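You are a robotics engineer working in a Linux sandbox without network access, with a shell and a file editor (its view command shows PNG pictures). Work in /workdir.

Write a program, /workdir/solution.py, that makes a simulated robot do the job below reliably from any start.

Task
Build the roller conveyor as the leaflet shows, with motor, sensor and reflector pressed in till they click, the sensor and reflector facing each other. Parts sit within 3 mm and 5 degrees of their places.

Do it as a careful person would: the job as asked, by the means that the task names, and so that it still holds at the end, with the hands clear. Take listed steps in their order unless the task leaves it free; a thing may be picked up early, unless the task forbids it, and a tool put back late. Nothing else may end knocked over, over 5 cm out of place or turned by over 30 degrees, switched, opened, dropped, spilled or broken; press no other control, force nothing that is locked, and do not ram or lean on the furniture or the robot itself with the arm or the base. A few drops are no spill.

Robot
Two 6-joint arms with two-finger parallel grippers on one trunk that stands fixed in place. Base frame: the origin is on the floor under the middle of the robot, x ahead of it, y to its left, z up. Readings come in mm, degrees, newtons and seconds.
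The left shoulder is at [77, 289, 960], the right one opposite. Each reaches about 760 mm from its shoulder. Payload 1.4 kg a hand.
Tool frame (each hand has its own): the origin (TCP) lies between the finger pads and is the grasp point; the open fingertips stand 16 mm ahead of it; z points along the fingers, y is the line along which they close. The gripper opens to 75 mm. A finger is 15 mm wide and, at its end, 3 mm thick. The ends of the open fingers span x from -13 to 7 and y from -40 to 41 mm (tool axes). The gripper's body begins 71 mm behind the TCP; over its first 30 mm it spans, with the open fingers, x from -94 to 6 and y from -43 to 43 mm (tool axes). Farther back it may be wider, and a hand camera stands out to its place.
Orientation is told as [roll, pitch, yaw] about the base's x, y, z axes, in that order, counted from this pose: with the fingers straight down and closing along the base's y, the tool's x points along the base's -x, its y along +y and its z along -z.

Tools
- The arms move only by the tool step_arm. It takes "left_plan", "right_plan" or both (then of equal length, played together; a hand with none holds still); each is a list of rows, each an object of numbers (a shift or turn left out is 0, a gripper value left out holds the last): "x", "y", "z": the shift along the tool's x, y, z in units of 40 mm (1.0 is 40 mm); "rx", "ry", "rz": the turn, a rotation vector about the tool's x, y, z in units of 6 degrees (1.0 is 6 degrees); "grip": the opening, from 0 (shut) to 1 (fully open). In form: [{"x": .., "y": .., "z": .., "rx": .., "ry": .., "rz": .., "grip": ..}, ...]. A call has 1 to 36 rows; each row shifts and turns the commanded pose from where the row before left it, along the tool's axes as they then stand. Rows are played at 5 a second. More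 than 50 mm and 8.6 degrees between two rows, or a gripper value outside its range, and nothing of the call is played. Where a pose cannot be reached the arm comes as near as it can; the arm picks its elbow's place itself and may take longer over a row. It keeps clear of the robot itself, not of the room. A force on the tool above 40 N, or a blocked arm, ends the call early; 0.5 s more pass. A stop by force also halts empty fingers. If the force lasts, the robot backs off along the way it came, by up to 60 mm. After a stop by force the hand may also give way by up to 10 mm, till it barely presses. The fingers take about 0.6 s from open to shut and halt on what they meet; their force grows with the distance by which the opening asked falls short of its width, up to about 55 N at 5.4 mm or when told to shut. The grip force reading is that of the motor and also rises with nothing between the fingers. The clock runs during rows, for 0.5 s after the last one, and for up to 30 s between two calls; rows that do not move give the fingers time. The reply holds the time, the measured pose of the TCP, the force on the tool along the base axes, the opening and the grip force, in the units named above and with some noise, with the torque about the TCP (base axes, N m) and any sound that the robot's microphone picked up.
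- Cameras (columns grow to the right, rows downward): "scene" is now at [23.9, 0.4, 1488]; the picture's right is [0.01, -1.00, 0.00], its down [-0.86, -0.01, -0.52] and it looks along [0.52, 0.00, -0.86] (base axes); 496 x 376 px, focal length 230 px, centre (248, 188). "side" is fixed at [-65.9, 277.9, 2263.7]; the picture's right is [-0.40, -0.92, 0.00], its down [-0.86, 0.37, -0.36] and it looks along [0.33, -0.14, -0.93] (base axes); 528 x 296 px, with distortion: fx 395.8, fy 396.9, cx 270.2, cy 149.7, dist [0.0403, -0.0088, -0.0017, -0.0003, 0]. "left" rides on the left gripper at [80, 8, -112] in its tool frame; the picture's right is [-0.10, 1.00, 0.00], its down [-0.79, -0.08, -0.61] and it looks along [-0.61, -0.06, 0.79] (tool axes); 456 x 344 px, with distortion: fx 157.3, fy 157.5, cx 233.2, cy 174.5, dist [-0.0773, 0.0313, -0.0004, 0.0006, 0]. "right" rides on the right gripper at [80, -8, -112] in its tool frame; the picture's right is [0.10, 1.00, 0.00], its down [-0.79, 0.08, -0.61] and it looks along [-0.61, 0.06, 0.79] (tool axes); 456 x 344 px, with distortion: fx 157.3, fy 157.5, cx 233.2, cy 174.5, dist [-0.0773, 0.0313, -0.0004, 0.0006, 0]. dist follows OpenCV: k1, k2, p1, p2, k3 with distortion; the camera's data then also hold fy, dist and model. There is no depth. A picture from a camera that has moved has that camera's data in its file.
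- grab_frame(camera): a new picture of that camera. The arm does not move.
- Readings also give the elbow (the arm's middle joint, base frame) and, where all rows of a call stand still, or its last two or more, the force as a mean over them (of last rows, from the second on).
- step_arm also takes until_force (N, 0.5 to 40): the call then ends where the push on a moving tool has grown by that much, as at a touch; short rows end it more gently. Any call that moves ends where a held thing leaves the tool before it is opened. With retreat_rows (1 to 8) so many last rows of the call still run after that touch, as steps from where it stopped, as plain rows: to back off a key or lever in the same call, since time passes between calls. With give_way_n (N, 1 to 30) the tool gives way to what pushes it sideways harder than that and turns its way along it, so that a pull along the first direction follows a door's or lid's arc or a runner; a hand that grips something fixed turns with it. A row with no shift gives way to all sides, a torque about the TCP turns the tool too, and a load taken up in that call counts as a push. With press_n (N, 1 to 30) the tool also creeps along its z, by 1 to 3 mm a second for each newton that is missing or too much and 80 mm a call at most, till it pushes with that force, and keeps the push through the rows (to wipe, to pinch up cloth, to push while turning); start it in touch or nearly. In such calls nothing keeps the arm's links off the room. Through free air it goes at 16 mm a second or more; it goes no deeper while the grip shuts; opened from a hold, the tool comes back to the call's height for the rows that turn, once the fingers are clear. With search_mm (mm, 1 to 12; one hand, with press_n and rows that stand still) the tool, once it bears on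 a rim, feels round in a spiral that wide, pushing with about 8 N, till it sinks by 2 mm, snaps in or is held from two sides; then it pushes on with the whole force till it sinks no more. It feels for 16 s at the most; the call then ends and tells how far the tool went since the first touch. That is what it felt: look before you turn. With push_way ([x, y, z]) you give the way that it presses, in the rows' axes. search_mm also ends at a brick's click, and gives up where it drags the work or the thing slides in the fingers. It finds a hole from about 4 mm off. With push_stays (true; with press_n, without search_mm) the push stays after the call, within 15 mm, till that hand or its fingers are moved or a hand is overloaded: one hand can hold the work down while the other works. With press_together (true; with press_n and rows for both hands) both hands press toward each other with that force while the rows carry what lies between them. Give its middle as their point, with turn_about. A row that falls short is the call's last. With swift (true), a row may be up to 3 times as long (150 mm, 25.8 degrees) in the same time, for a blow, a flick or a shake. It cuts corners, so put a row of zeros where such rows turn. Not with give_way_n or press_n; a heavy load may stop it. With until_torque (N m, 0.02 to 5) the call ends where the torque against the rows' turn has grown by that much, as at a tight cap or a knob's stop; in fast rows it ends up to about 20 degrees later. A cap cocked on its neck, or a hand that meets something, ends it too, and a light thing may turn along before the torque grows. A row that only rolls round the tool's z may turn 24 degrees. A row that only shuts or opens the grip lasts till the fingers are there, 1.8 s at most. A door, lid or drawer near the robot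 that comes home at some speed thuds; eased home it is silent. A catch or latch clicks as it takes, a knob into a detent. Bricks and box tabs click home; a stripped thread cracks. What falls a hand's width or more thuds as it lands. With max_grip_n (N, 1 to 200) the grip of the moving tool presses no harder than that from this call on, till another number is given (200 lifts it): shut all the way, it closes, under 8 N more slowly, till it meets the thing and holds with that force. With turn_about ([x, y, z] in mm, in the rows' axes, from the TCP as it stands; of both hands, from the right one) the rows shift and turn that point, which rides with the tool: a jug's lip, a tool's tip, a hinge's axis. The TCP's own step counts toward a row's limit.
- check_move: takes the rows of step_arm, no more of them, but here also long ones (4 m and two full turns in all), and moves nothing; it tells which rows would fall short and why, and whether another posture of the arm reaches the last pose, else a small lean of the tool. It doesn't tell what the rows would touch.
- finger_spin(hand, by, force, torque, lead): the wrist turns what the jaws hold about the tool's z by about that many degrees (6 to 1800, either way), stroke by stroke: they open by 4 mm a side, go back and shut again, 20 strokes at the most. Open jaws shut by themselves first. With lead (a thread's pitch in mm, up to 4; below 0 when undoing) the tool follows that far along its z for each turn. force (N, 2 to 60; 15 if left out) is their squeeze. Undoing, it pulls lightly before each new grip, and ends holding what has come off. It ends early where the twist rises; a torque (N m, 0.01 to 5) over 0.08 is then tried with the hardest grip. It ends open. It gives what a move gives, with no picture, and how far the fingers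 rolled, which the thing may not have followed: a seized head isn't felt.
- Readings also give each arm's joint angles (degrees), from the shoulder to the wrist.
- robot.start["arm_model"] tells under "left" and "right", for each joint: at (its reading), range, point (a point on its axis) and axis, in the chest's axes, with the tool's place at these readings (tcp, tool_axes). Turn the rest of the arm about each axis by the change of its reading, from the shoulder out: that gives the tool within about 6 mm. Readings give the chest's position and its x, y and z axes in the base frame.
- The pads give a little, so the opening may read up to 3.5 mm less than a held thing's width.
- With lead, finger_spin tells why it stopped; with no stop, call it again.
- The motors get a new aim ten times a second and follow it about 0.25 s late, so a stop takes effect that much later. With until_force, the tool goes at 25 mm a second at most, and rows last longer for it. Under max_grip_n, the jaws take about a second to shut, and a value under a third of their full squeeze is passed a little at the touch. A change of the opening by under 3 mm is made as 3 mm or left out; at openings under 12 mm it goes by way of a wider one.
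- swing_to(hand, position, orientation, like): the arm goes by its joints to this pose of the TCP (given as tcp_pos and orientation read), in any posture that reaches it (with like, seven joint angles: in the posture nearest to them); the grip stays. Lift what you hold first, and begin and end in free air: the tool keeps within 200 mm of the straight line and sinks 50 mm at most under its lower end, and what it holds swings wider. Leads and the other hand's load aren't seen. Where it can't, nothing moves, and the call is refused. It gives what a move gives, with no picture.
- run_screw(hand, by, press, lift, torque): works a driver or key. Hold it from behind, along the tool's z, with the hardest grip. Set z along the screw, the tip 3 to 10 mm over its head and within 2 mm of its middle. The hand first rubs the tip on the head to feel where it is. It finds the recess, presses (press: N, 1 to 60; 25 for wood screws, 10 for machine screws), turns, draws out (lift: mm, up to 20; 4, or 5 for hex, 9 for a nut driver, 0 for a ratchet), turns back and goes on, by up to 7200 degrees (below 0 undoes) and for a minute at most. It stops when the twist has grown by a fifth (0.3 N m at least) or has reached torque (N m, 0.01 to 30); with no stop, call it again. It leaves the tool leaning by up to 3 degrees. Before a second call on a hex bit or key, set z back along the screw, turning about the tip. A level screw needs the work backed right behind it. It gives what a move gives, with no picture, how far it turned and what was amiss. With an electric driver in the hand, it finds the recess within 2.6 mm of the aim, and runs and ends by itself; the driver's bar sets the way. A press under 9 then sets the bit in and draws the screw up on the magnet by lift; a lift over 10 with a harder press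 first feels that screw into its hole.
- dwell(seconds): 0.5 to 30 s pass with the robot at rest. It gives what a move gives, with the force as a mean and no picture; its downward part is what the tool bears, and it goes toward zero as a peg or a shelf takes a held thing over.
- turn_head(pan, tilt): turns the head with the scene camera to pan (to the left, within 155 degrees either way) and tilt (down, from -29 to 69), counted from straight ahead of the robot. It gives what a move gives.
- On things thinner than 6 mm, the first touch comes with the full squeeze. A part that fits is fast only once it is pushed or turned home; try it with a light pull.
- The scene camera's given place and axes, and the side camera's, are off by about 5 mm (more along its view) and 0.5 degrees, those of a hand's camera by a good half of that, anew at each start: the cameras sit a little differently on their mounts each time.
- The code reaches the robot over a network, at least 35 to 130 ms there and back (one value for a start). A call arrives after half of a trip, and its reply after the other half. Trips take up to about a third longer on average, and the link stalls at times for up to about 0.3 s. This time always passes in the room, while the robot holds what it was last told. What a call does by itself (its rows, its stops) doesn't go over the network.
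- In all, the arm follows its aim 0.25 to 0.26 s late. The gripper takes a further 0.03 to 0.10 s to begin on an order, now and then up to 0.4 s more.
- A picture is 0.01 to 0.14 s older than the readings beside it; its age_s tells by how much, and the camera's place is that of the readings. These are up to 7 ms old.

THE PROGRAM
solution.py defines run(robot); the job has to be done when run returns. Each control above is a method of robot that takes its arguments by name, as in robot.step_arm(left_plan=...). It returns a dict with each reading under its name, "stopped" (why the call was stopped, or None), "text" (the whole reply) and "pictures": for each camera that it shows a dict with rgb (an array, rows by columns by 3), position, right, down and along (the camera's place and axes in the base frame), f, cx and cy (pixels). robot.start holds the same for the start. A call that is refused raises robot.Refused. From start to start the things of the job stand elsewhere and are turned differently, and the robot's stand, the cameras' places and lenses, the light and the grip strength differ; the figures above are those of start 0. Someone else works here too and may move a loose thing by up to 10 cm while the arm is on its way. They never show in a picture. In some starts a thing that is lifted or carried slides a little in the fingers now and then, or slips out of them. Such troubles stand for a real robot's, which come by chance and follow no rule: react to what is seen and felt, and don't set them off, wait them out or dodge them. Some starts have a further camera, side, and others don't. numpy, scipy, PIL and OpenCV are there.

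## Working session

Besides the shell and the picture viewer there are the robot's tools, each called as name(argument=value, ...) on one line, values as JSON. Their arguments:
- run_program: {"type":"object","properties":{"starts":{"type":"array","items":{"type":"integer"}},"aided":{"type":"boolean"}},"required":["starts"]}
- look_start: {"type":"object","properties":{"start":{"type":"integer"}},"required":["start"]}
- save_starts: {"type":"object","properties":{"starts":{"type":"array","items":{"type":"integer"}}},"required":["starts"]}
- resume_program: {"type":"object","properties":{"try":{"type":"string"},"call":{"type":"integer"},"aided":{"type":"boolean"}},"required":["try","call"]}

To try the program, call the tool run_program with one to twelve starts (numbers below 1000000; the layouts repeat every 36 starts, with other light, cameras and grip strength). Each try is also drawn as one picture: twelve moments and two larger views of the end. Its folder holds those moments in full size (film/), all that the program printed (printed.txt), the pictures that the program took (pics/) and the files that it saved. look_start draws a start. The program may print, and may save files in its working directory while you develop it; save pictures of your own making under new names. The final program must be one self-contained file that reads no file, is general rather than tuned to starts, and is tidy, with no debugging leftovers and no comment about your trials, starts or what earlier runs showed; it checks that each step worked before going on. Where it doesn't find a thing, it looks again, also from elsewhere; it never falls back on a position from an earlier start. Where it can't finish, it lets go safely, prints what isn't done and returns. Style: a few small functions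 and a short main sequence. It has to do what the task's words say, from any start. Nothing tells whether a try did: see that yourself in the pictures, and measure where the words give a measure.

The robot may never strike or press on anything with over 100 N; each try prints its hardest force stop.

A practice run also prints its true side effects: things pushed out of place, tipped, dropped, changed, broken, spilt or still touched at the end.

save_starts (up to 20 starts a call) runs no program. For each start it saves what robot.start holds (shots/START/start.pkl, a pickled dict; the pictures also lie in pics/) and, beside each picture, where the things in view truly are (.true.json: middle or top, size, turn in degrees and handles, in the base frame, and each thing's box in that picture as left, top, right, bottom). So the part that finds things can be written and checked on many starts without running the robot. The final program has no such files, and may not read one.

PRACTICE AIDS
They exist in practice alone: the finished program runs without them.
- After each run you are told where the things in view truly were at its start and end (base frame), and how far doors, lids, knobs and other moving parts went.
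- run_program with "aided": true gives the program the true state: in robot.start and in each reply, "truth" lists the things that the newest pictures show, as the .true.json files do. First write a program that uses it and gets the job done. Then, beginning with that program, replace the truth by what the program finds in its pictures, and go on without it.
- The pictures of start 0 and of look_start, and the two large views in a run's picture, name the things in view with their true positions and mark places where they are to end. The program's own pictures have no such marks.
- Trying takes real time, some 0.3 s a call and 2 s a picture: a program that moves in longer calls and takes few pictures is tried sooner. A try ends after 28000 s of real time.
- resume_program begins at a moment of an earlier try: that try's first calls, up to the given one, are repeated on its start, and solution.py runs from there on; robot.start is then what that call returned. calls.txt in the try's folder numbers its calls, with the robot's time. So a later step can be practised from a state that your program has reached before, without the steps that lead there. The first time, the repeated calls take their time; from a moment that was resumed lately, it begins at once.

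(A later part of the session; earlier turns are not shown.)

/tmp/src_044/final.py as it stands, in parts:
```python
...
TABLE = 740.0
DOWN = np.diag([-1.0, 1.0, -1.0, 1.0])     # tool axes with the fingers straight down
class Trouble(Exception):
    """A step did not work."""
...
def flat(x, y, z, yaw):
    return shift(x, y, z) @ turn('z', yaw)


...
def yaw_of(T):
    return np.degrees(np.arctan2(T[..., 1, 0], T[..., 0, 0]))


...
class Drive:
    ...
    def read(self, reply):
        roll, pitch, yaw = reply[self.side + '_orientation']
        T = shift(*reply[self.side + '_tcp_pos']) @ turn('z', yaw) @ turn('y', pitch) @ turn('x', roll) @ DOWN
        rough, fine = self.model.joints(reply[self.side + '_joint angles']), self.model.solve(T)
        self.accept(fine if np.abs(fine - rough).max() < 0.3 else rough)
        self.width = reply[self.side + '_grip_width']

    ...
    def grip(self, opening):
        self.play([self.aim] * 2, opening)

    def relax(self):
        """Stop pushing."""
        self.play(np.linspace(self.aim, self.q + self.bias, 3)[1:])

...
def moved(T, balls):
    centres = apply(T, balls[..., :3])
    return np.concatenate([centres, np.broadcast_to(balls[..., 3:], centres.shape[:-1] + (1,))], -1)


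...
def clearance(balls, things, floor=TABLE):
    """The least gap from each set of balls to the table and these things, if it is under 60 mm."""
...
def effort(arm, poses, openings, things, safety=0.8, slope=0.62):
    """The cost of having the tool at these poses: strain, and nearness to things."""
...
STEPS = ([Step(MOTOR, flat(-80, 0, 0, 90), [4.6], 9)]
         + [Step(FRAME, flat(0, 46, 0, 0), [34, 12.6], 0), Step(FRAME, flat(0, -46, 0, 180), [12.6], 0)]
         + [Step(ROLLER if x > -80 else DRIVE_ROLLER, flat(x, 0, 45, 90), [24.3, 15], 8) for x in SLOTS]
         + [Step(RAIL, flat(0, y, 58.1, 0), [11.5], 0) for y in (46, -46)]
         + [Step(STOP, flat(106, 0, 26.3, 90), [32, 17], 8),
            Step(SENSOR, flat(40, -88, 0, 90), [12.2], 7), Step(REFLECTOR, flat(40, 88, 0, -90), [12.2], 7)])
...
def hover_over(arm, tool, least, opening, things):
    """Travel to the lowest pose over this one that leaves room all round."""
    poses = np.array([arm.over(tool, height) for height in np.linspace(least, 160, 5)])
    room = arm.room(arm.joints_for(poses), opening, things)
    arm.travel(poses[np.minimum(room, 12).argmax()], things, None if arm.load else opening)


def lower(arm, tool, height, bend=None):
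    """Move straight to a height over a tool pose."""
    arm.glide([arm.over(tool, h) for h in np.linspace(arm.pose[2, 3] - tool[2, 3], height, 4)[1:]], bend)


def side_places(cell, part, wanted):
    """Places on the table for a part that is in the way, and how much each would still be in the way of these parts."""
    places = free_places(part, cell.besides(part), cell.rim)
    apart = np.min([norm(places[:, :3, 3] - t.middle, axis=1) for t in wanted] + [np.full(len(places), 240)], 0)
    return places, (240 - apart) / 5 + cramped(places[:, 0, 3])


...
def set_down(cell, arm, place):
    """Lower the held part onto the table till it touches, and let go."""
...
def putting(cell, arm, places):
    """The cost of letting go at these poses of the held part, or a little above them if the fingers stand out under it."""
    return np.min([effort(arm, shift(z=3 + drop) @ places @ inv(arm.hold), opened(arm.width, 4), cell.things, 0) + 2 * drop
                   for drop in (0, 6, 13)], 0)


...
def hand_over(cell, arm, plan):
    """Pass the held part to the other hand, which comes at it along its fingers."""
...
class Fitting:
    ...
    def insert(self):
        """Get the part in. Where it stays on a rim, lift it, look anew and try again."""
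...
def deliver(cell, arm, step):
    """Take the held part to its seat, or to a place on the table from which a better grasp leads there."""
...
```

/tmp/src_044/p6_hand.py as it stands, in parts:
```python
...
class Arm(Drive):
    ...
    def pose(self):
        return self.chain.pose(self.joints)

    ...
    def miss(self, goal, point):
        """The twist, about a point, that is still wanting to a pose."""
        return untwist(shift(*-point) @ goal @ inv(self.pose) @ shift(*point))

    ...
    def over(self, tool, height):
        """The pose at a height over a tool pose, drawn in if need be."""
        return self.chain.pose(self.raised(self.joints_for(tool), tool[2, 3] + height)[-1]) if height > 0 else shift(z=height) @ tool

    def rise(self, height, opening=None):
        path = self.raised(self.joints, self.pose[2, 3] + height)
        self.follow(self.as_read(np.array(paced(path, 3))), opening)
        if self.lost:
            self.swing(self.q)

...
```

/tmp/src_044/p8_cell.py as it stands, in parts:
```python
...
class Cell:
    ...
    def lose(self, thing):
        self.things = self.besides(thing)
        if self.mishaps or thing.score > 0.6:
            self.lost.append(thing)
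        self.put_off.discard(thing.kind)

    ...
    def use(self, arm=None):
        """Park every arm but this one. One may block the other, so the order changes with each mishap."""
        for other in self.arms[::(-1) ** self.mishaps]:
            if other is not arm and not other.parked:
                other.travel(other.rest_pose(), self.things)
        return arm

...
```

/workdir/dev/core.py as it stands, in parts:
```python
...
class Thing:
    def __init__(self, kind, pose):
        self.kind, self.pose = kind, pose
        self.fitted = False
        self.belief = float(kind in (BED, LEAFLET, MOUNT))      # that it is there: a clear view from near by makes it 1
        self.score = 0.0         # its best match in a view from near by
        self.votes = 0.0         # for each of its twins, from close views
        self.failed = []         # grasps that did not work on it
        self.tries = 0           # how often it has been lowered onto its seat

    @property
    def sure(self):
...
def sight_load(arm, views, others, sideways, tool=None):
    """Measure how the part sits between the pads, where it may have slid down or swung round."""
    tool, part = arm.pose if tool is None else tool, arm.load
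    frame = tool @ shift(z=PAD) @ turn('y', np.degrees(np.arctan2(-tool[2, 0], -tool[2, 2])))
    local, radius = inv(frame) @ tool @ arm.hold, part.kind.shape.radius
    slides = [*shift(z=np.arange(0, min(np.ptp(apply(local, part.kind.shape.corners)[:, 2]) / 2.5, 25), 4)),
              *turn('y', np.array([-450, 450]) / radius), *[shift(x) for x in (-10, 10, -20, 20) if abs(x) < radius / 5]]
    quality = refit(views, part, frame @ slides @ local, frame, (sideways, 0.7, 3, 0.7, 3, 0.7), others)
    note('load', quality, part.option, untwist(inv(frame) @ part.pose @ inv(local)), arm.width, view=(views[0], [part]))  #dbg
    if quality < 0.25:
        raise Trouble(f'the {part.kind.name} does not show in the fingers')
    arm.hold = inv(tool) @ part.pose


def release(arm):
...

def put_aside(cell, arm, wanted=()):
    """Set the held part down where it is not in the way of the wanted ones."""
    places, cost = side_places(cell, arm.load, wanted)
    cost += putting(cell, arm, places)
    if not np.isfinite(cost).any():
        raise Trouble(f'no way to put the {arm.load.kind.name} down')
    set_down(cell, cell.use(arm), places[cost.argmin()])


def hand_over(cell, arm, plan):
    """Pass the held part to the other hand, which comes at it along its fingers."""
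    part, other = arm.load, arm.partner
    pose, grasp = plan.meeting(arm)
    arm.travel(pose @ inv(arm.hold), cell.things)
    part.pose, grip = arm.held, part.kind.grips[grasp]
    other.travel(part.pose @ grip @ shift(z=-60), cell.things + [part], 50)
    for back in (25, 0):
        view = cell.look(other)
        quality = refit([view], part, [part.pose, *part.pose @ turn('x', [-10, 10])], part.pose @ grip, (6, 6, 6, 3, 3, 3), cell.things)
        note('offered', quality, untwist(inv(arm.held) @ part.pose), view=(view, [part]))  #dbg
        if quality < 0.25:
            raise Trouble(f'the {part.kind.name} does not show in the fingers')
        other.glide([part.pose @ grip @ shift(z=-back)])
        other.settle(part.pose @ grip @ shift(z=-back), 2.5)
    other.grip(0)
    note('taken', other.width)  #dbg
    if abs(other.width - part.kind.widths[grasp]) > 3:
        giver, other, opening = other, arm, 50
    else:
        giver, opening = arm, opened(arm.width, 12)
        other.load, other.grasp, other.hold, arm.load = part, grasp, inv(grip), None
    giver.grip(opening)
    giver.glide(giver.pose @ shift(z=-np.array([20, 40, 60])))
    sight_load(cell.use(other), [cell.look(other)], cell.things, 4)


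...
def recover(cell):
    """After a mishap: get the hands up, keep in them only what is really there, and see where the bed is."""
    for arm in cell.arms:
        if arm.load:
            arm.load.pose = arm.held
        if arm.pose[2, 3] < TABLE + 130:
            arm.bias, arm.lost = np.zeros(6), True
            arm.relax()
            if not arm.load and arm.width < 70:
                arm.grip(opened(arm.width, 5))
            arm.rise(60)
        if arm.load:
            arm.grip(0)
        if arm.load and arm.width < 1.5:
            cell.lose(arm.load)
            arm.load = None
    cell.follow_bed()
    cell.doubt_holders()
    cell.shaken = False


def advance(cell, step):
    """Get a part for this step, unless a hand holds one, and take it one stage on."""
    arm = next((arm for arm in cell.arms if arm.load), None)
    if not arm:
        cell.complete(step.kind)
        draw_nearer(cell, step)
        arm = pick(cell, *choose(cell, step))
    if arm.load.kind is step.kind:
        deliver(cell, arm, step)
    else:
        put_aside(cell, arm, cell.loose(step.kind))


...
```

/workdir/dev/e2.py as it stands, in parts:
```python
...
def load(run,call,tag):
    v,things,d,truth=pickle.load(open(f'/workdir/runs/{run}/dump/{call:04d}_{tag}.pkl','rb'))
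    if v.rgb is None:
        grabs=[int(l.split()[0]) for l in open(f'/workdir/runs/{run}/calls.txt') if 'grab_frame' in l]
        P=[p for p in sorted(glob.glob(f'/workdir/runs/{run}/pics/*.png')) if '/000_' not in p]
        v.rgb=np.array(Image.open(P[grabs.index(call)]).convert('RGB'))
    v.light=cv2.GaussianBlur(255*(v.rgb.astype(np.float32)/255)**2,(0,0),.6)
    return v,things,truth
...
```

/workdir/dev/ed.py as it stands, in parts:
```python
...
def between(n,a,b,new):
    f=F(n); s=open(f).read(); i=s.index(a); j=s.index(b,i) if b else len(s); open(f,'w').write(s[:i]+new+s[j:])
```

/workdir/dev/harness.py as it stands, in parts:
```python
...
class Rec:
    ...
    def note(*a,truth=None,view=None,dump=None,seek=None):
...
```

View /workdir/view/a.png

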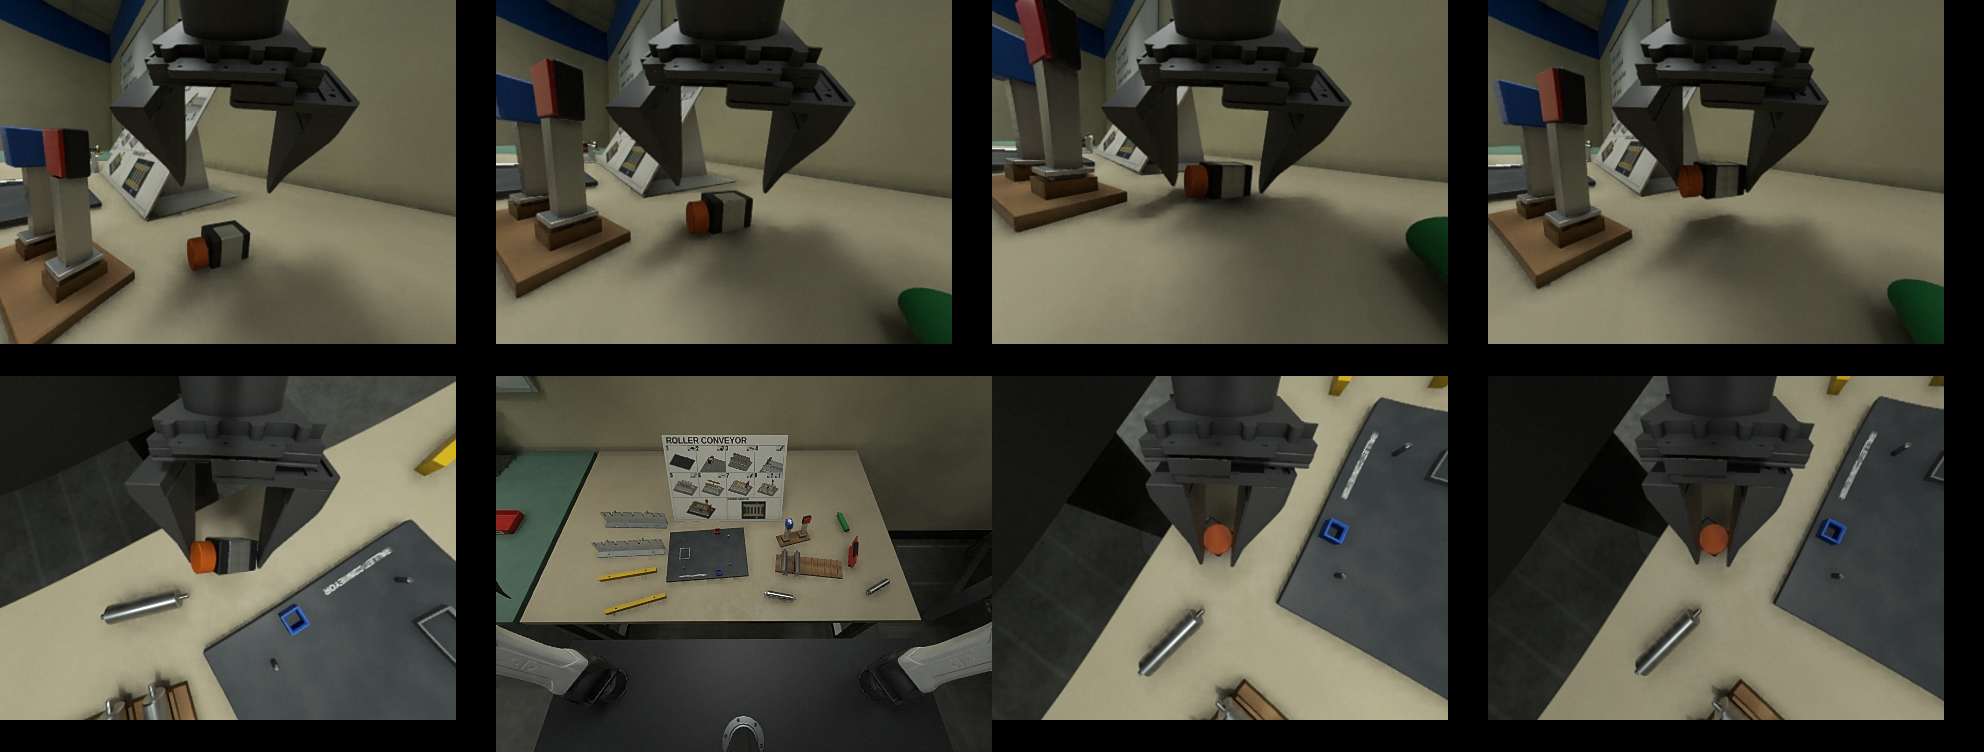

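```bash
cd /workdir; cat src/p2_arm.py | sed -n 50,180p; cat dev/harness.py
```

```text
        z = z - self.links[3, 2] * np.cos(pitch)
        a, b = norm(self.links[1]), norm(self.links[2])
        with np.errstate(invalid='ignore'):
            bend = np.arccos((r * r + z * z - a * a - b * b) / (2 * a * b))
        shoulder = np.arctan2(r, z) - np.arctan2(b * np.sin(bend), a + b * np.cos(bend))
        elbow = bend - np.arctan2(self.links[2, 0], self.links[2, 2])
        return np.degrees(np.stack([heading, shoulder, elbow, pitch - shoulder - elbow,
                                    -np.arcsin(np.clip(M[..., 1, 2], -1, 1)),
                                    np.arctan2(M[..., 1, 0], M[..., 1, 1])], -1))

    def levers(self, q, point):
        """Rows of [motion of the point in mm, axis] for a radian of each joint."""
        F = self.frames(q)[..., :6, :, :]
        axes = np.stack([F[..., i, :3, k] for i, k in enumerate([2, 1, 1, 1, 0, 2])], -2)
        return np.concatenate([np.cross(axes, np.asarray(point)[..., None, :] - F[..., :3, 3]), axes], -1)


STIFFNESS = np.array([80, 80, 80, 10, 10, 10]) * 1000.0      # N mm per radian
PLAY = np.array([0.17, 0, 0, 0, 0, 0])                       # degrees that a motor turns either way before its link follows


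def paced(path, top=8.0):
    """Joint vectors along a path, one a row, that gather speed and lose it gently."""
    path = np.array(path)
    way = np.r_[0, np.cumsum(np.abs(np.diff(path, axis=0) * [1, 1, 1, 1.3, 1.3, 0.9]).max(1) + 1e-9)]
    steps = [0.5]
    while 2 * sum(steps) < way[-1]:
        steps.append(min(steps[-1] + 1.3, top))
    marks = np.cumsum(steps + steps[::-1] if way[-1] > 0.6 else [1])
    return list(np.array([np.interp(marks * way[-1] / marks[-1], way, joint) for joint in path.T]).T)


class Drive:
    """Moves one arm's joints, as they are read. Friction makes each joint trail its aim by a band."""

    def __init__(self, robot, side):
        self.robot, self.side = robot, side
        self.model = Chain(robot.start, side)
        self.q = self.reading = self.aim = self.model.joints(robot.start[side + '_joint angles'])
        self.read(robot.start)
        self.bias = np.zeros(6)      # the middle of the band, from the reading
        self.clicked = False
        self.lost = False            # after a stop the aim is known only roughly

    def read(self, reply):
        roll, pitch, yaw = reply[self.side + '_orientation']
        T = shift(*reply[self.side + '_tcp_pos']) @ turn('z', yaw) @ turn('y', pitch) @ turn('x', roll) @ DOWN
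        rough, fine = self.model.joints(reply[self.side + '_joint angles']), self.model.solve(T)
        self.accept(fine if np.abs(fine - rough).max() < 0.3 else rough)
        self.width = reply[self.side + '_grip_width']

    def accept(self, reading):
        self.reading, self.q = reading, np.clip(self.q, reading - PLAY, reading + PLAY)

    @property
    def band(self):
        reach = norm(self.model.frames(self.q)[3, :2, 3] - self.model.base[:2])
        return np.array([0.47, np.interp(reach, (270, 490), (0.95, 1.5)), 0.7, 0.62, 0.6, 0.5])

    def grip(self, opening):
        self.play([self.aim] * 2, opening)

    def relax(self):
        """Stop pushing."""
        self.play(np.linspace(self.aim, self.q + self.bias, 3)[1:])

    def bend(self, force, point):
        """How far the joints' springs bend when a point that rides with the tool pushes with this force."""
        return np.degrees(self.model.levers(self.q, apply(self.model.pose(self.q), point[None])[0])[:, :3] @ force / STIFFNESS)

    def push(self, *bends):
        """Press on what the tool touches, by aiming each joint beyond its place."""
        aims = self.q + self.bias + bends + np.clip(3 * np.array(bends), -self.band, self.band)
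        self.play([*np.linspace(self.aim, aims[0], 5)[1:], *aims, aims[-1]])

    def swing(self, q):
        """Go to these joints through free air; afterwards the aim is known exactly."""
        T = self.model.pose(q) @ DOWN
        angles = np.degrees([np.arctan2(T[2, 1], T[2, 2]), -np.arcsin(T[2, 0]), np.arctan2(T[1, 0], T[0, 0])])
        like = np.insert(q * self.model.sign + Chain.REFERENCE, 2, 0).tolist()
        with contextlib.suppress(self.robot.Refused):
            self.read(self.robot.swing_to(hand=self.side, position=T[:3, 3].tolist(), orientation=angles.tolist(), like=like))
            self.aim, self.bias, self.lost = q, np.zeros(6), False

    def back_off(self, path):
        """Go back a little on a path where the robot would not go on, and unbend a straight elbow."""
        apart = np.abs(path - self.q).max(1)
        q = next((q for q in path[apart.argmin()::-1] if np.abs(q - self.q).max() > 5), self.q)
        self.lost = True
        self.swing(q + max(0, -62 - q[2]) * np.array([0, -0.5, 1, -0.5, 0, 0]))

    def play(self, aims, opening=None):
        """Send the aim through these joint vectors, one row each or more where a step is too long."""
        rows, last = [], self.aim
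        for aim in np.clip(aims, self.model.low + 1, self.model.high - 1):
            poses = self.model.pose(np.linspace(last, aim, 9))
            mm, degrees = 8 * np.max([gap(A, B) for A, B in zip(poses, poses[1:])], 0)
            count = int(max(mm / 45, degrees / 8, np.abs(aim - last).max() / 9)) + 1
            rows += list(np.linspace(last, aim, count + 1)[1:])
            last = aim
        for first in range(0, len(rows), 36):
            part = np.array([self.aim] + rows[first:first + 36])
            poses = self.model.pose(part)
            steps = [untwist(T) / np.repeat([40, np.radians(6)], 3) for T in inv(poses[:-1]) @ poses[1:]]
            plan = [dict(zip(('x', 'y', 'z', 'rx', 'ry', 'rz'), s.tolist())) for s in steps]
            if opening is not None:
                plan[0]['grip'] = float(opening) / 75
            reply = self.robot.step_arm(**{self.side + '_plan': plan})
            self.read(reply)
            self.aim = part[-1]
            self.clicked |= bool(re.search('heard:.*(snap|click)', reply['text']))
            trace(self, part, reply)  #dbg
            if reply['stopped']:
                self.aim, self.bias, self.lost = self.reading, np.zeros(6), True
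            elif 'out of reach' in reply['text']:
                self.back_off(part)
            if reply['stopped'] or 'out of reach' in reply['text']:
                raise Trouble(f'the {self.side} arm was held up')

    def follow(self, path, opening=None, bend=None):
        """Lead the joints along a path, each aim ahead of its joint by the band. In free air, learn where that lies."""
        band, before, last, lead, aims = self.band, self.q, self.q, np.zeros(6), []
        for q in path:
            goes = np.abs(q - last) > [0.03, 0.04, 0.04, 0.06, 0.06, 0.08]
            lead, last = np.where(goes, np.sign(q - last) * band, lead), np.where(goes, q, last)
            aims.append(last + lead + self.bias + (0 if bend is None else bend))
        self.play(aims + aims[-1:], opening)
        if bend is None:
            ahead = self.aim - self.q
            went = ((self.q - before) * lead > 0) & (np.abs(self.q - before) > 0.1) & (np.abs(lead) >= band)
            self.bias = np.clip(self.bias + 0.4 * went * (ahead - lead - self.bias), ahead - 1.4 * band, ahead + 1.4 * band)
import os; os.environ['OMP_NUM_THREADS']=os.environ['OPENBLAS_NUM_THREADS']='1'
START=int(os.getcwd().split('start')[-1].split('_')[0]) if 'start' in os.getcwd() else -1
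import pickle,time,core,traceback,copyreg
from aid import *
from draw import draw
from PIL import Image
KN={k.name:k for k in vars(core).values() if isinstance(k,Kind)}
def kind_named(n): return KN[n]
copyreg.pickle(Kind,lambda k:(kind_named,(k.name,)))
class Rec:
    def __init__(s,r,n=0): s.r=r; s.start=r.start; s.Refused=r.Refused; s.n=n; s.t=0; s.truth=[]; s.pic=None
    def __reduce__(s): return (str,('robot',))
    def __getattr__(s,k):
        def f(**a):
            r=getattr(s.r,k)(**a); s.n+=1; s.t=r.get('time_s',s.t)
            if k=='grab_frame': s.truth=r.get('truth') or []
            x=r['text']
            odd=[l for l in x.splitlines() if l.strip() and not l.startswith(('left_','right_','chest','head pan','time','left joints','right joints','stops so far'))]
            if odd and k!='grab_frame': core.note('EVENT',k,odd)
            return r
        return f
def fmt(a):
    if isinstance(a,np.ndarray):
        if a.shape==(6,): a=np.r_[a[:3],np.degrees(a[3:])]
        return '['+' '.join(f'{v:.1f}' for v in a.ravel())+']'
    if isinstance(a,(float,np.floating)): return f'{a:.2f}'
    if isinstance(a,list): return '['+' '.join(map(fmt,a))+']'
    return str(a)
def setup(robot,n=0):
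    R=Rec(robot,n); f=open('notes.txt','w'); os.makedirs('ov',exist_ok=True); os.makedirs('dump',exist_ok=True)
    def note(*a,truth=None,view=None,dump=None,seek=None):
        if seek:
            V=[copy.copy(v) for v in seek[0]]
            for v in V: v.light=v.tones=None
            pickle.dump((V,*seek[1:],truth,R.truth),open(f'dump/{R.n:04d}_seek.pkl','wb'))
            a=a+(next((str((t['centre'],t['yaw'],t.get('tilt'))) for t in sorted(R.truth,key=lambda t:norm(np.array(t['centre'])-(truth.middle if truth else seek[2]))) if KINDS.get(t['name']) is seek[1]),'-'),truth.pose[2,:3] if truth else '')
        s=' '.join(map(fmt,a))
        if truth is not None:
            C=[t for t in things_of(R.truth) if t.kind is truth.kind]
            if C: s+=' off '+fmt(min((truth.middle-t.middle for t in C),key=norm))
        if view is not None and a[0] in('bed','both','check'):
            T=things_of(R.truth); part=view[1][0]; bed=next(t for t in view[1] if t.kind is BED)
            tb=[t for t in T if t.kind is BED]; tp=[t for t in T if t.kind is part.kind]
            if tb and tp:
                tp=min(tp,key=lambda t:norm(t.middle-part.middle)); t=apply(inv(tb[0].pose),tp.middle[None])[0]
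                s+=' true '+fmt(t)+' err '+fmt(apply(inv(bed.pose),part.middle[None])[0]-t)
        if view is not None and a[0]=='slots':
            T=things_of(R.truth); tb=[t for t in T if t.kind is BED]
            if tb: s+=' true '+fmt([float(apply(inv(tb[0].pose),t.middle[None])[0][1]) for t in sorted(T,key=lambda t:apply(inv(tb[0].pose),t.middle[None])[0][0]) if t.kind in(*ROLLERS,STOP) and norm(t.middle-tb[0].middle)<125 and t.middle[2]>785])+f' dist {norm(view[0].pose[:3,3]-view[1][0].middle):.0f}'
        if view is not None:
            try: Image.fromarray(draw(view[0],view[1],s=2,crop=False)[::-1,::-1]).save(f'ov/{R.n:04d}_{a[0]}.jpg',quality=88)
            except Exception as e: s+=f' (draw {e})'
            v=copy.copy(view[0]); v.light=v.tones=None
            pickle.dump((v,view[1],dump,R.truth),open(f'dump/{R.n:04d}_{a[0]}.pkl','wb'))
        print(R.n,f'{R.t:.0f}s',s,file=f,flush=True)
    g=open('trace.txt','w')
    def trace(a,part,r):
        z=lambda v:' '.join(f'{x:.2f}' for x in v)
        print(R.n,a.side[0],len(part)-1,'q',z(a.q),'lag',z(a.aim-a.q),'bias',z(a.bias),'F',r[a.side+'_force'],'w',a.width,file=g,flush=True)
        if r['stopped'] or 'out of reach' in r['text']: print(part.round(1),file=g,flush=True)
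    core.note=note; core.trace=trace; core.print=lambda *a:None; return R
def measure(cell,R):
    cell.overview(); T=things_of(R.truth); beds=[t for t in T if t.kind is BED]; out=[]
    if not beds: return
    for st in STEPS:
        seat=Thing(st.kind,beds[0].pose@st.seat); C=[(t,r) for t,r in zip(T,R.truth) if t.kind is st.kind]
        if not C: out.append(st.kind.name[-6:]+' ?'); continue
        t,r=min(C,key=lambda c:norm(c[0].middle-seat.middle)); d=(t.middle-seat.middle)@beds[0].pose[:3,:3]
        m=180 if st.kind.half_turn else 360; y=(yaw_of(t.pose)-yaw_of(seat.pose)+m/2)%m-m/2
        out.append(f'{st.kind.name[-6:]} {d[0]:.1f},{d[1]:.1f},{d[2]:.1f} y{y:.0f} t{r.get("tilt")}')
    core.note('END',' | '.join(out))
def force_drops(R,steps,spread=50):
    rng=np.random.default_rng(START); insert=core.Fitting.insert; left=list(steps)
    def dropping(f):
        i=next(i for i,s in enumerate(STEPS) if s is f.step)
        if i not in left: return insert(f)
        left.remove(i); arm=f.arm
        for _ in range(50):
            P=shift(*rng.uniform(-spread,spread,2),rng.uniform(55,110))@f.seat@turn('z',rng.uniform(-30,30))
            if effort(arm,(P@inv(arm.hold))[None],75,f.cell.things,10)[0]<15 and clearance(moved(P,f.part.kind.balls),f.cell.things)>15: break
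        arm.travel(P@inv(arm.hold),f.cell.things); arm.grip(75); core.note('DROP',f.part.kind.name,(inv(f.seat)@P)[:3,3]); raise Trouble('forced drop')
    core.Fitting.insert=dropping
def job(robot,resume=None,upto=13,troubles=4,skip=(),drops=()):
    if resume:
        cell,first,n=pickle.load(open(resume,'rb')); R=setup(robot,n); cell.robot=R; cell.shaken=False
        for a in cell.arms: a.robot=R
    else: R=setup(robot); cell=Cell(R); first=-1
    if drops: force_drops(R,drops)
    rec=core.recover; count=[0]
    def recover(c):
        count[0]+=1
        if count[0]>troubles: raise SystemError('too many troubles')
        rec(c)
    core.recover=recover
    mr=core.make_room
    def make_room(c,plan,take):
        if take.cost>28: pickle.dump((c,plan.part,R.truth),open(f'dump/{R.n:04d}_take.pkl','wb'))
        return mr(c,plan,take)
    core.make_room=make_room
    try:
        for i in range(first,upto):
            if i<0: get_to_know(cell); continue
            if i in skip: continue
            pickle.dump((cell,i,R.n),open(f'step{i}.pkl','wb')); core.note('STEP',i,STEPS[i].kind.name)
            count[0]=0; install(cell,STEPS[i])
        print('built',round(time.process_time()))
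    except (Trouble,SystemError) as t: print('not finished:',i,t); return
    measure(cell,R)
```

```bash
cd /workdir; sed -n 14,190p src/p6_hand.py
```

```text
SHOULDER, WRIST = np.eye(6)[[1, 5]]
SCATTER = np.array([0.08, 0.15, 0.18, 0.14, 0.08, 0.08])     # degrees by which a joint misses a small move


class Arm(Drive):
    """An arm whose readings are corrected by what its camera has seen. Poses and joints here are the true ones."""

    def __init__(self, robot, side):
        super().__init__(robot, side)
        self.chain = Chain(robot.start, side)
        self.mount = inv(self.model.pose(self.reading)) @ camera_pose(robot.start['pictures'][side])
        self.errors = np.zeros(24)    # joint offsets, their sag under the arm's weight, camera's and base's misplacement
        self.table = None            # the table's colour to this camera
        self.load = None             # the thing in the hand
        self.grasp = None            # which of its grasps that is
        self.hold = None             # its pose in the tool's frame
        self.partner = None          # the other arm

    def true_joints(self, q, errors=None):
        errors = self.errors if errors is None else errors
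        weight = self.model.levers(q, (self.model.pose(q) @ shift(-40, 0, -90))[..., :3, 3])[..., 2]
        return q + errors[:6] + errors[6:12] * weight / 400

    def camera(self, q, errors=None):
        errors = self.errors if errors is None else errors
        base = self.model.place @ twist(errors[18:]) @ inv(self.model.place)
        return base @ self.model.pose(self.true_joints(q, errors)) @ twist(errors[12:18]) @ self.mount

    def as_read(self, joints):
        q = joints - self.errors[:6]
        return q + joints - self.true_joints(q)

    @property
    def joints(self):
        return self.true_joints(self.q)

    @property
    def pose(self):
        return self.chain.pose(self.joints)

    @property
    def held(self):
        return self.pose @ self.hold

    def balls(self, postures):
        return arm_balls(self.chain, np.array(postures), np.full(len(postures), self.width + 2))

    def room(self, postures, opening, things):
        """The least gap to the things in each posture."""
        openings = np.full(len(postures), opening)
        return np.minimum(clearance(arm_balls(self.chain, postures, openings), things),
                          np.maximum(off_mount(self, postures, openings) - 3, 0.5))

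    def body(self, postures, margin=0):
        """The room that this arm takes up in some postures, as a thing for the other arm to keep clear of."""
        upper = moved(self.chain.frames(postures[0])[1], np.array([(0, 0, 90, 55.0), (0, 0, 180, 55), (0, 0, 264, 68)]))
        balls = np.r_[upper, self.balls(postures)[:, np.r_[:BULKY, BULKY:115:4]].reshape(-1, 4)]
        return Thing(Bulk(np.c_[balls[:, :3], 0 * balls[:, :3], balls[:, 3] + margin]), np.eye(4))

    def look(self):
        """A view from the hand's camera, with both hands masked out."""
        view = View(self.robot.grab_frame(camera=self.side)['pictures'][self.side])
        q = self.model.solve(view.pose @ inv(self.mount))
        self.accept(q if np.abs(q - self.reading).max() < 3 else self.reading)
        view.q, view.opening, view.pose = self.q, self.width, self.camera(self.q)
        for side in (1, -1):
            finger = [(x, side * (self.width / 2 + y), z) for z, back, thick in [(16, -6, 3)] + FINGER[3:] + [(-58, -94, 26)]
                      for x in (back, 5.5) for y in (0, thick)]
            view.outline(apply(self.pose, np.array(finger)), view.mask, grow=1)
        view.outline(apply(self.pose, box('black', (-94, 8), 46, (-101, -55)).corners), view.mask)
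        view.cover(self.partner.balls([self.partner.joints])[0])
        return view

    def joints_for(self, poses):
        joints = self.chain.solve(np.array(poses))
        if np.isnan(joints).any():
            raise Trouble(f'the {self.side} arm does not reach')
        return joints

    def glide(self, poses, bend=None, pace=3):
        """Move the tool through these poses, by so many degrees a row at most. In quick turns the wrist falls behind."""
        self.follow(self.as_read(np.array(paced([self.joints, *self.joints_for(poses)], pace))), bend=bend)

    def pressing(self, force):
        """The bend of the joints that makes the held part push with this force."""
        return self.bend(np.array(force, float), self.hold[:3, 3])

    def miss(self, goal, point):
        """The twist, about a point, that is still wanting to a pose."""
        return untwist(shift(*-point) @ goal @ inv(self.pose) @ shift(*point))

    def nudge(self, goal, point, within, arms, way=(0, 0, 1)):
        """Move the tool towards a pose, as judged at a point, with those joints that are worth their scatter.

        Turns count with the arms as levers; a miss along the way on which the tool will come down counts little.
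        Return False if it is near enough already."""
        scale = np.diag([1, 1, 0.5 if way[2] == 1 else 0.2, *arms])
        scale[:2, 2] = -np.divide(way[:2], way[2])
        levers, miss = scale @ self.chain.levers(self.joints, point).T * np.pi / 180, scale @ self.miss(goal, point)
        if norm(miss) < within:
            return False
        options = []
        for used in np.array(list(itertools.product((0, 1), repeat=6))[1:]):
            step = np.linalg.lstsq(levers * used, miss, rcond=None)[0]
            options.append((norm(levers @ step - miss) ** 2 + norm(levers * used * SCATTER) ** 2, step))
        self.follow(paced([self.q, self.q + min(options, key=lambda option: option[0])[1]], 3))
        note('nudge', miss[:3], miss[3:], list(min(options, key=lambda option: option[0])[1]))  #dbg
        return True

    def settle(self, goal, within, arms=(20, 20, 20)):
        for round_ in range(5):
            self.nudge(goal, goal[:3, 3], within * max(1, round_ - 1), arms)

    def rub(self, force):
        """Press the held part down while a growing sideways force circles round, so that it finds its way in."""
        angles, sizes = np.arange(30) * 0.63, np.r_[np.linspace(1, 2.6, 27), 1.5, 0.5, 0]
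        self.push(*[self.pressing((size * np.cos(a), size * np.sin(a), -force)) + WRIST * size * np.sin(1.5 * a) / 3
                    for a, size in zip(angles, sizes)])

    def dip(self, depth, point):
        """Lower a point on the tool by the shoulder alone. The other joints stay stuck, so the way is exact."""
        angle = np.degrees(-depth / self.chain.levers(self.joints, point)[1, 2])
        self.follow(np.linspace(self.q, self.q + SHOULDER * angle, 5)[1:], bend=0)

    def over(self, tool, height):
        """The pose at a height over a tool pose, drawn in if need be."""
        return self.chain.pose(self.raised(self.joints_for(tool), tool[2, 3] + height)[-1]) if height > 0 else shift(z=height) @ tool

    def rise(self, height, opening=None):
        path = self.raised(self.joints, self.pose[2, 3] + height)
        self.follow(self.as_read(np.array(paced(path, 3))), opening)
        if self.lost:
            self.swing(self.q)

    def raised(self, joints, height):
        """Postures that lift the tool to a height: straight, but drawn in if the arm is too short, or out from the mount."""
        T, path = self.chain.pose(joints), [joints]
        inward = self.chain.base[:2] - T[:2, 3]
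        for rise in np.linspace(0, height - T[2, 3], max(0, int(np.ceil((height - T[2, 3]) / 35))) + 1)[1:]:
            pulls = np.r_[np.outer(np.arange(0, 200, 3), inward / norm(inward)), np.outer(np.arange(2, rise / 3, 2), (1, 0))]
            options = np.clip(self.chain.solve(shift(*pulls.T, rise) @ T), self.chain.low + 4, self.chain.high - 4)
            bent = options[:, 2] > min(joints[2] + rise / 10, -54)
            if bent.any():
                worth = np.minimum(off_mount(self, options[bent], np.full(bent.sum(), self.width)), 13) - norm(pulls[bent], axis=1) / 5
                path.append(options[bent][worth.argmax()])
        return path

    def tucked(self, joints, reach):
        T = shift(*self.chain.base[:2], 0) @ turn('z', joints[0]) @ flat(reach, 0, TABLE + 250, -joints[5]) @ DOWN
        return self.chain.solve(T)

    def route(self, goal, things):
        """The lowest way to these joints on which the arm and its load keep clear of all things."""
        options = [(height, (), 0) for height in (0, 90, 140, 190, 250)]
        options += [(250, tucks, reach) for reach in (340, 260) for tucks in ((0,), (1,), (0, 1))]
        best, partner = (-np.inf, None), self.partner.body([self.partner.joints], 15)
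        for height, tucks, reach in options:
            up, down = self.raised(self.joints, TABLE + height), self.raised(goal, TABLE + height)[::-1]
            corners = [up[-1]] + [self.tucked((self.joints, goal)[i], reach) for i in tucks] + [down[0]]
            across = np.concatenate([np.linspace(a, b, int(np.abs(b - a).max() / 1.5) + 2)
                                     for a, b in zip(corners, corners[1:])])
            room = np.minimum(self.room(across, self.width + 2, things),
                              clearance(self.balls([*up, *across[::2], *down]), [partner], 0).min())
            if self.load:
                room = np.minimum(room, clearance(moved(self.chain.pose(across) @ self.hold, self.load.kind.balls), things))
            if room.min() > best[0]:
                best = room.min(), paced(up, 5) + paced(corners) + paced(down, 5)
            if room.min() > 35:
                break
        if best[0] < 0:
            raise Trouble(f'no clear way for the {self.side} arm')
        return best[1]

    def travel(self, pose, things, opening=None):
        self.bias = self.bias * (0.2 if gap(self.pose, pose)[0] > 200 else 1)
```

```bash
cd /workdir/dev; ./E <<'EOF'
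sub(3,"""        self.tries = 0           # how often it has been lowered onto its seat
""","""        self.tries = 0           # how often it has been lowered onto its seat
        self.unseen = 0          # how often in a row it has not shown in the fingers as it should
""")
sub(9,"""    if quality < 0.25:
        raise Trouble(f'the {part.kind.name} does not show in the fingers')
    arm.hold = inv(tool) @ part.pose
""","""    if quality < 0.25:
        part.unseen += 1
        raise Trouble(f'the {part.kind.name} does not show in the fingers')
    arm.hold, part.unseen = inv(tool) @ part.pose, 0
""")
between(9,"def put_aside(","def hand_over(",'''def shed(cell, arm, places, cost):
    """Lower a part that sits anyhow in the fingers onto the roomiest of some places, let go, and have it looked for."""
    part, reach = arm.load, arm.load.kind.shape.radius
    tools = flat(*places[:, :2, 3].T, TABLE + 22, yaw_of(places)) @ DOWN
    cost += effort(arm, tools, 75, cell.things) - clearance(moved(tools, np.array([(0, 0, 0, reach)])), cell.things, 0) / 2
    if not np.isfinite(cost).any():
        raise Trouble(f'no way to put the {part.kind.name} down')
    tool = tools[cost.argmin()]
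    hover_over(cell.use(arm), tool, reach + 20, arm.width, cell.things)
    with contextlib.suppress(Trouble):
        for height in np.linspace(reach, 0, int(reach / 6)):
            lower(arm, tool, height, 0)
            note('shed', height, arm.miss(arm.over(tool, height), tool[:3, 3]), arm.width)  #dbg
            if arm.pose[2, 3] > tool[2, 3] + height + 8:
                break
    part.pose, arm.load = arm.held, None
    cell.lose(part)
    arm.relax()
    arm.grip(75)
    arm.rise(60)


def put_aside(cell, arm, wanted=()):
    """Set the held part down where it is not in the way of the wanted ones."""
    places, cost = side_places(cell, arm.load, wanted)
    if arm.load.unseen > 1:
        return shed(cell, arm, places, cost)
    cost += putting(cell, arm, places)
    if not np.isfinite(cost).any():
        raise Trouble(f'no way to put the {arm.load.kind.name} down')
    set_down(cell, cell.use(arm), places[cost.argmin()])


''')
sub(9,"""            cell.lose(arm.load)
            arm.load = None
""","""            cell.lose(arm.load)
            arm.load = None
        elif arm.load and abs(arm.width - arm.load.kind.widths[arm.grasp]) > 6:
            arm.load.unseen += 2
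""")
sub(9,"""    if arm.load.kind is step.kind:
        deliver(cell, arm, step)
""","""    if arm.load.kind is step.kind and arm.load.unseen < 2:
        deliver(cell, arm, step)
""")
EOF
python3 - <<'EOF'
s=open('harness.py').read()
s=s.replace("def job(robot,resume=None,upto=13,troubles=4,skip=(),drops=()):","""def force_sheds(steps):
    pick=core.pick; left=[STEPS[i].kind for i in steps]
    def picking(cell,part,take):
        arm=pick(cell,part,take)
        if part.kind in left:
            left.remove(part.kind); part.unseen=2; core.note('FORCED SHED',part.kind.name); raise Trouble('forced shed')
        return arm
    core.pick=picking
def job(robot,resume=None,upto=13,troubles=4,skip=(),drops=(),sheds=()):
    if sheds: force_sheds(sheds)""")
open('harness.py','w').write(s)
EOF
python3 lint.py; sed -n 190,200p ../src/p6_hand.py; grep -n "def lose" -A6 ../src/p8_cell.py
```

```text
unused: ['run']
attrs never read: set()
long [] lines 2346
[]
        self.bias = self.bias * (0.2 if gap(self.pose, pose)[0] > 200 else 1)
        self.follow(self.as_read(np.array(self.route(self.joints_for(pose), things))), opening)
        if self.lost or not self.load and self.room([self.joints], self.width, things) > 30:
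            self.swing(self.q)

    def rest_pose(self):
        side = np.sign(self.chain.base[1])
        return flat(200, 560 * side, 980, 60 * side) @ DOWN

    @property
    def parked(self):
39:    def lose(self, thing):
40-        self.things = self.besides(thing)
41-        if self.mishaps or thing.score > 0.6:
42-            self.lost.append(thing)
43-        self.put_off.discard(thing.kind)
44-
45-    def nearest(self, point):
```

```bash
cd /workdir; cat > solution.py <<'EOF'
import sys; sys.path.insert(0,'/workdir/dev')
def run(robot):
    from harness import job, START
    job(robot,troubles=10,sheds=() if START==192 else [(0,8),(1,),(3,10),(0,4),(1,8),(12,)][START%6])
EOF
mkdir -p /tmp/src_045; cp src/*.py dev/final.py /tmp/src_045/
```

```text
(no output)
```

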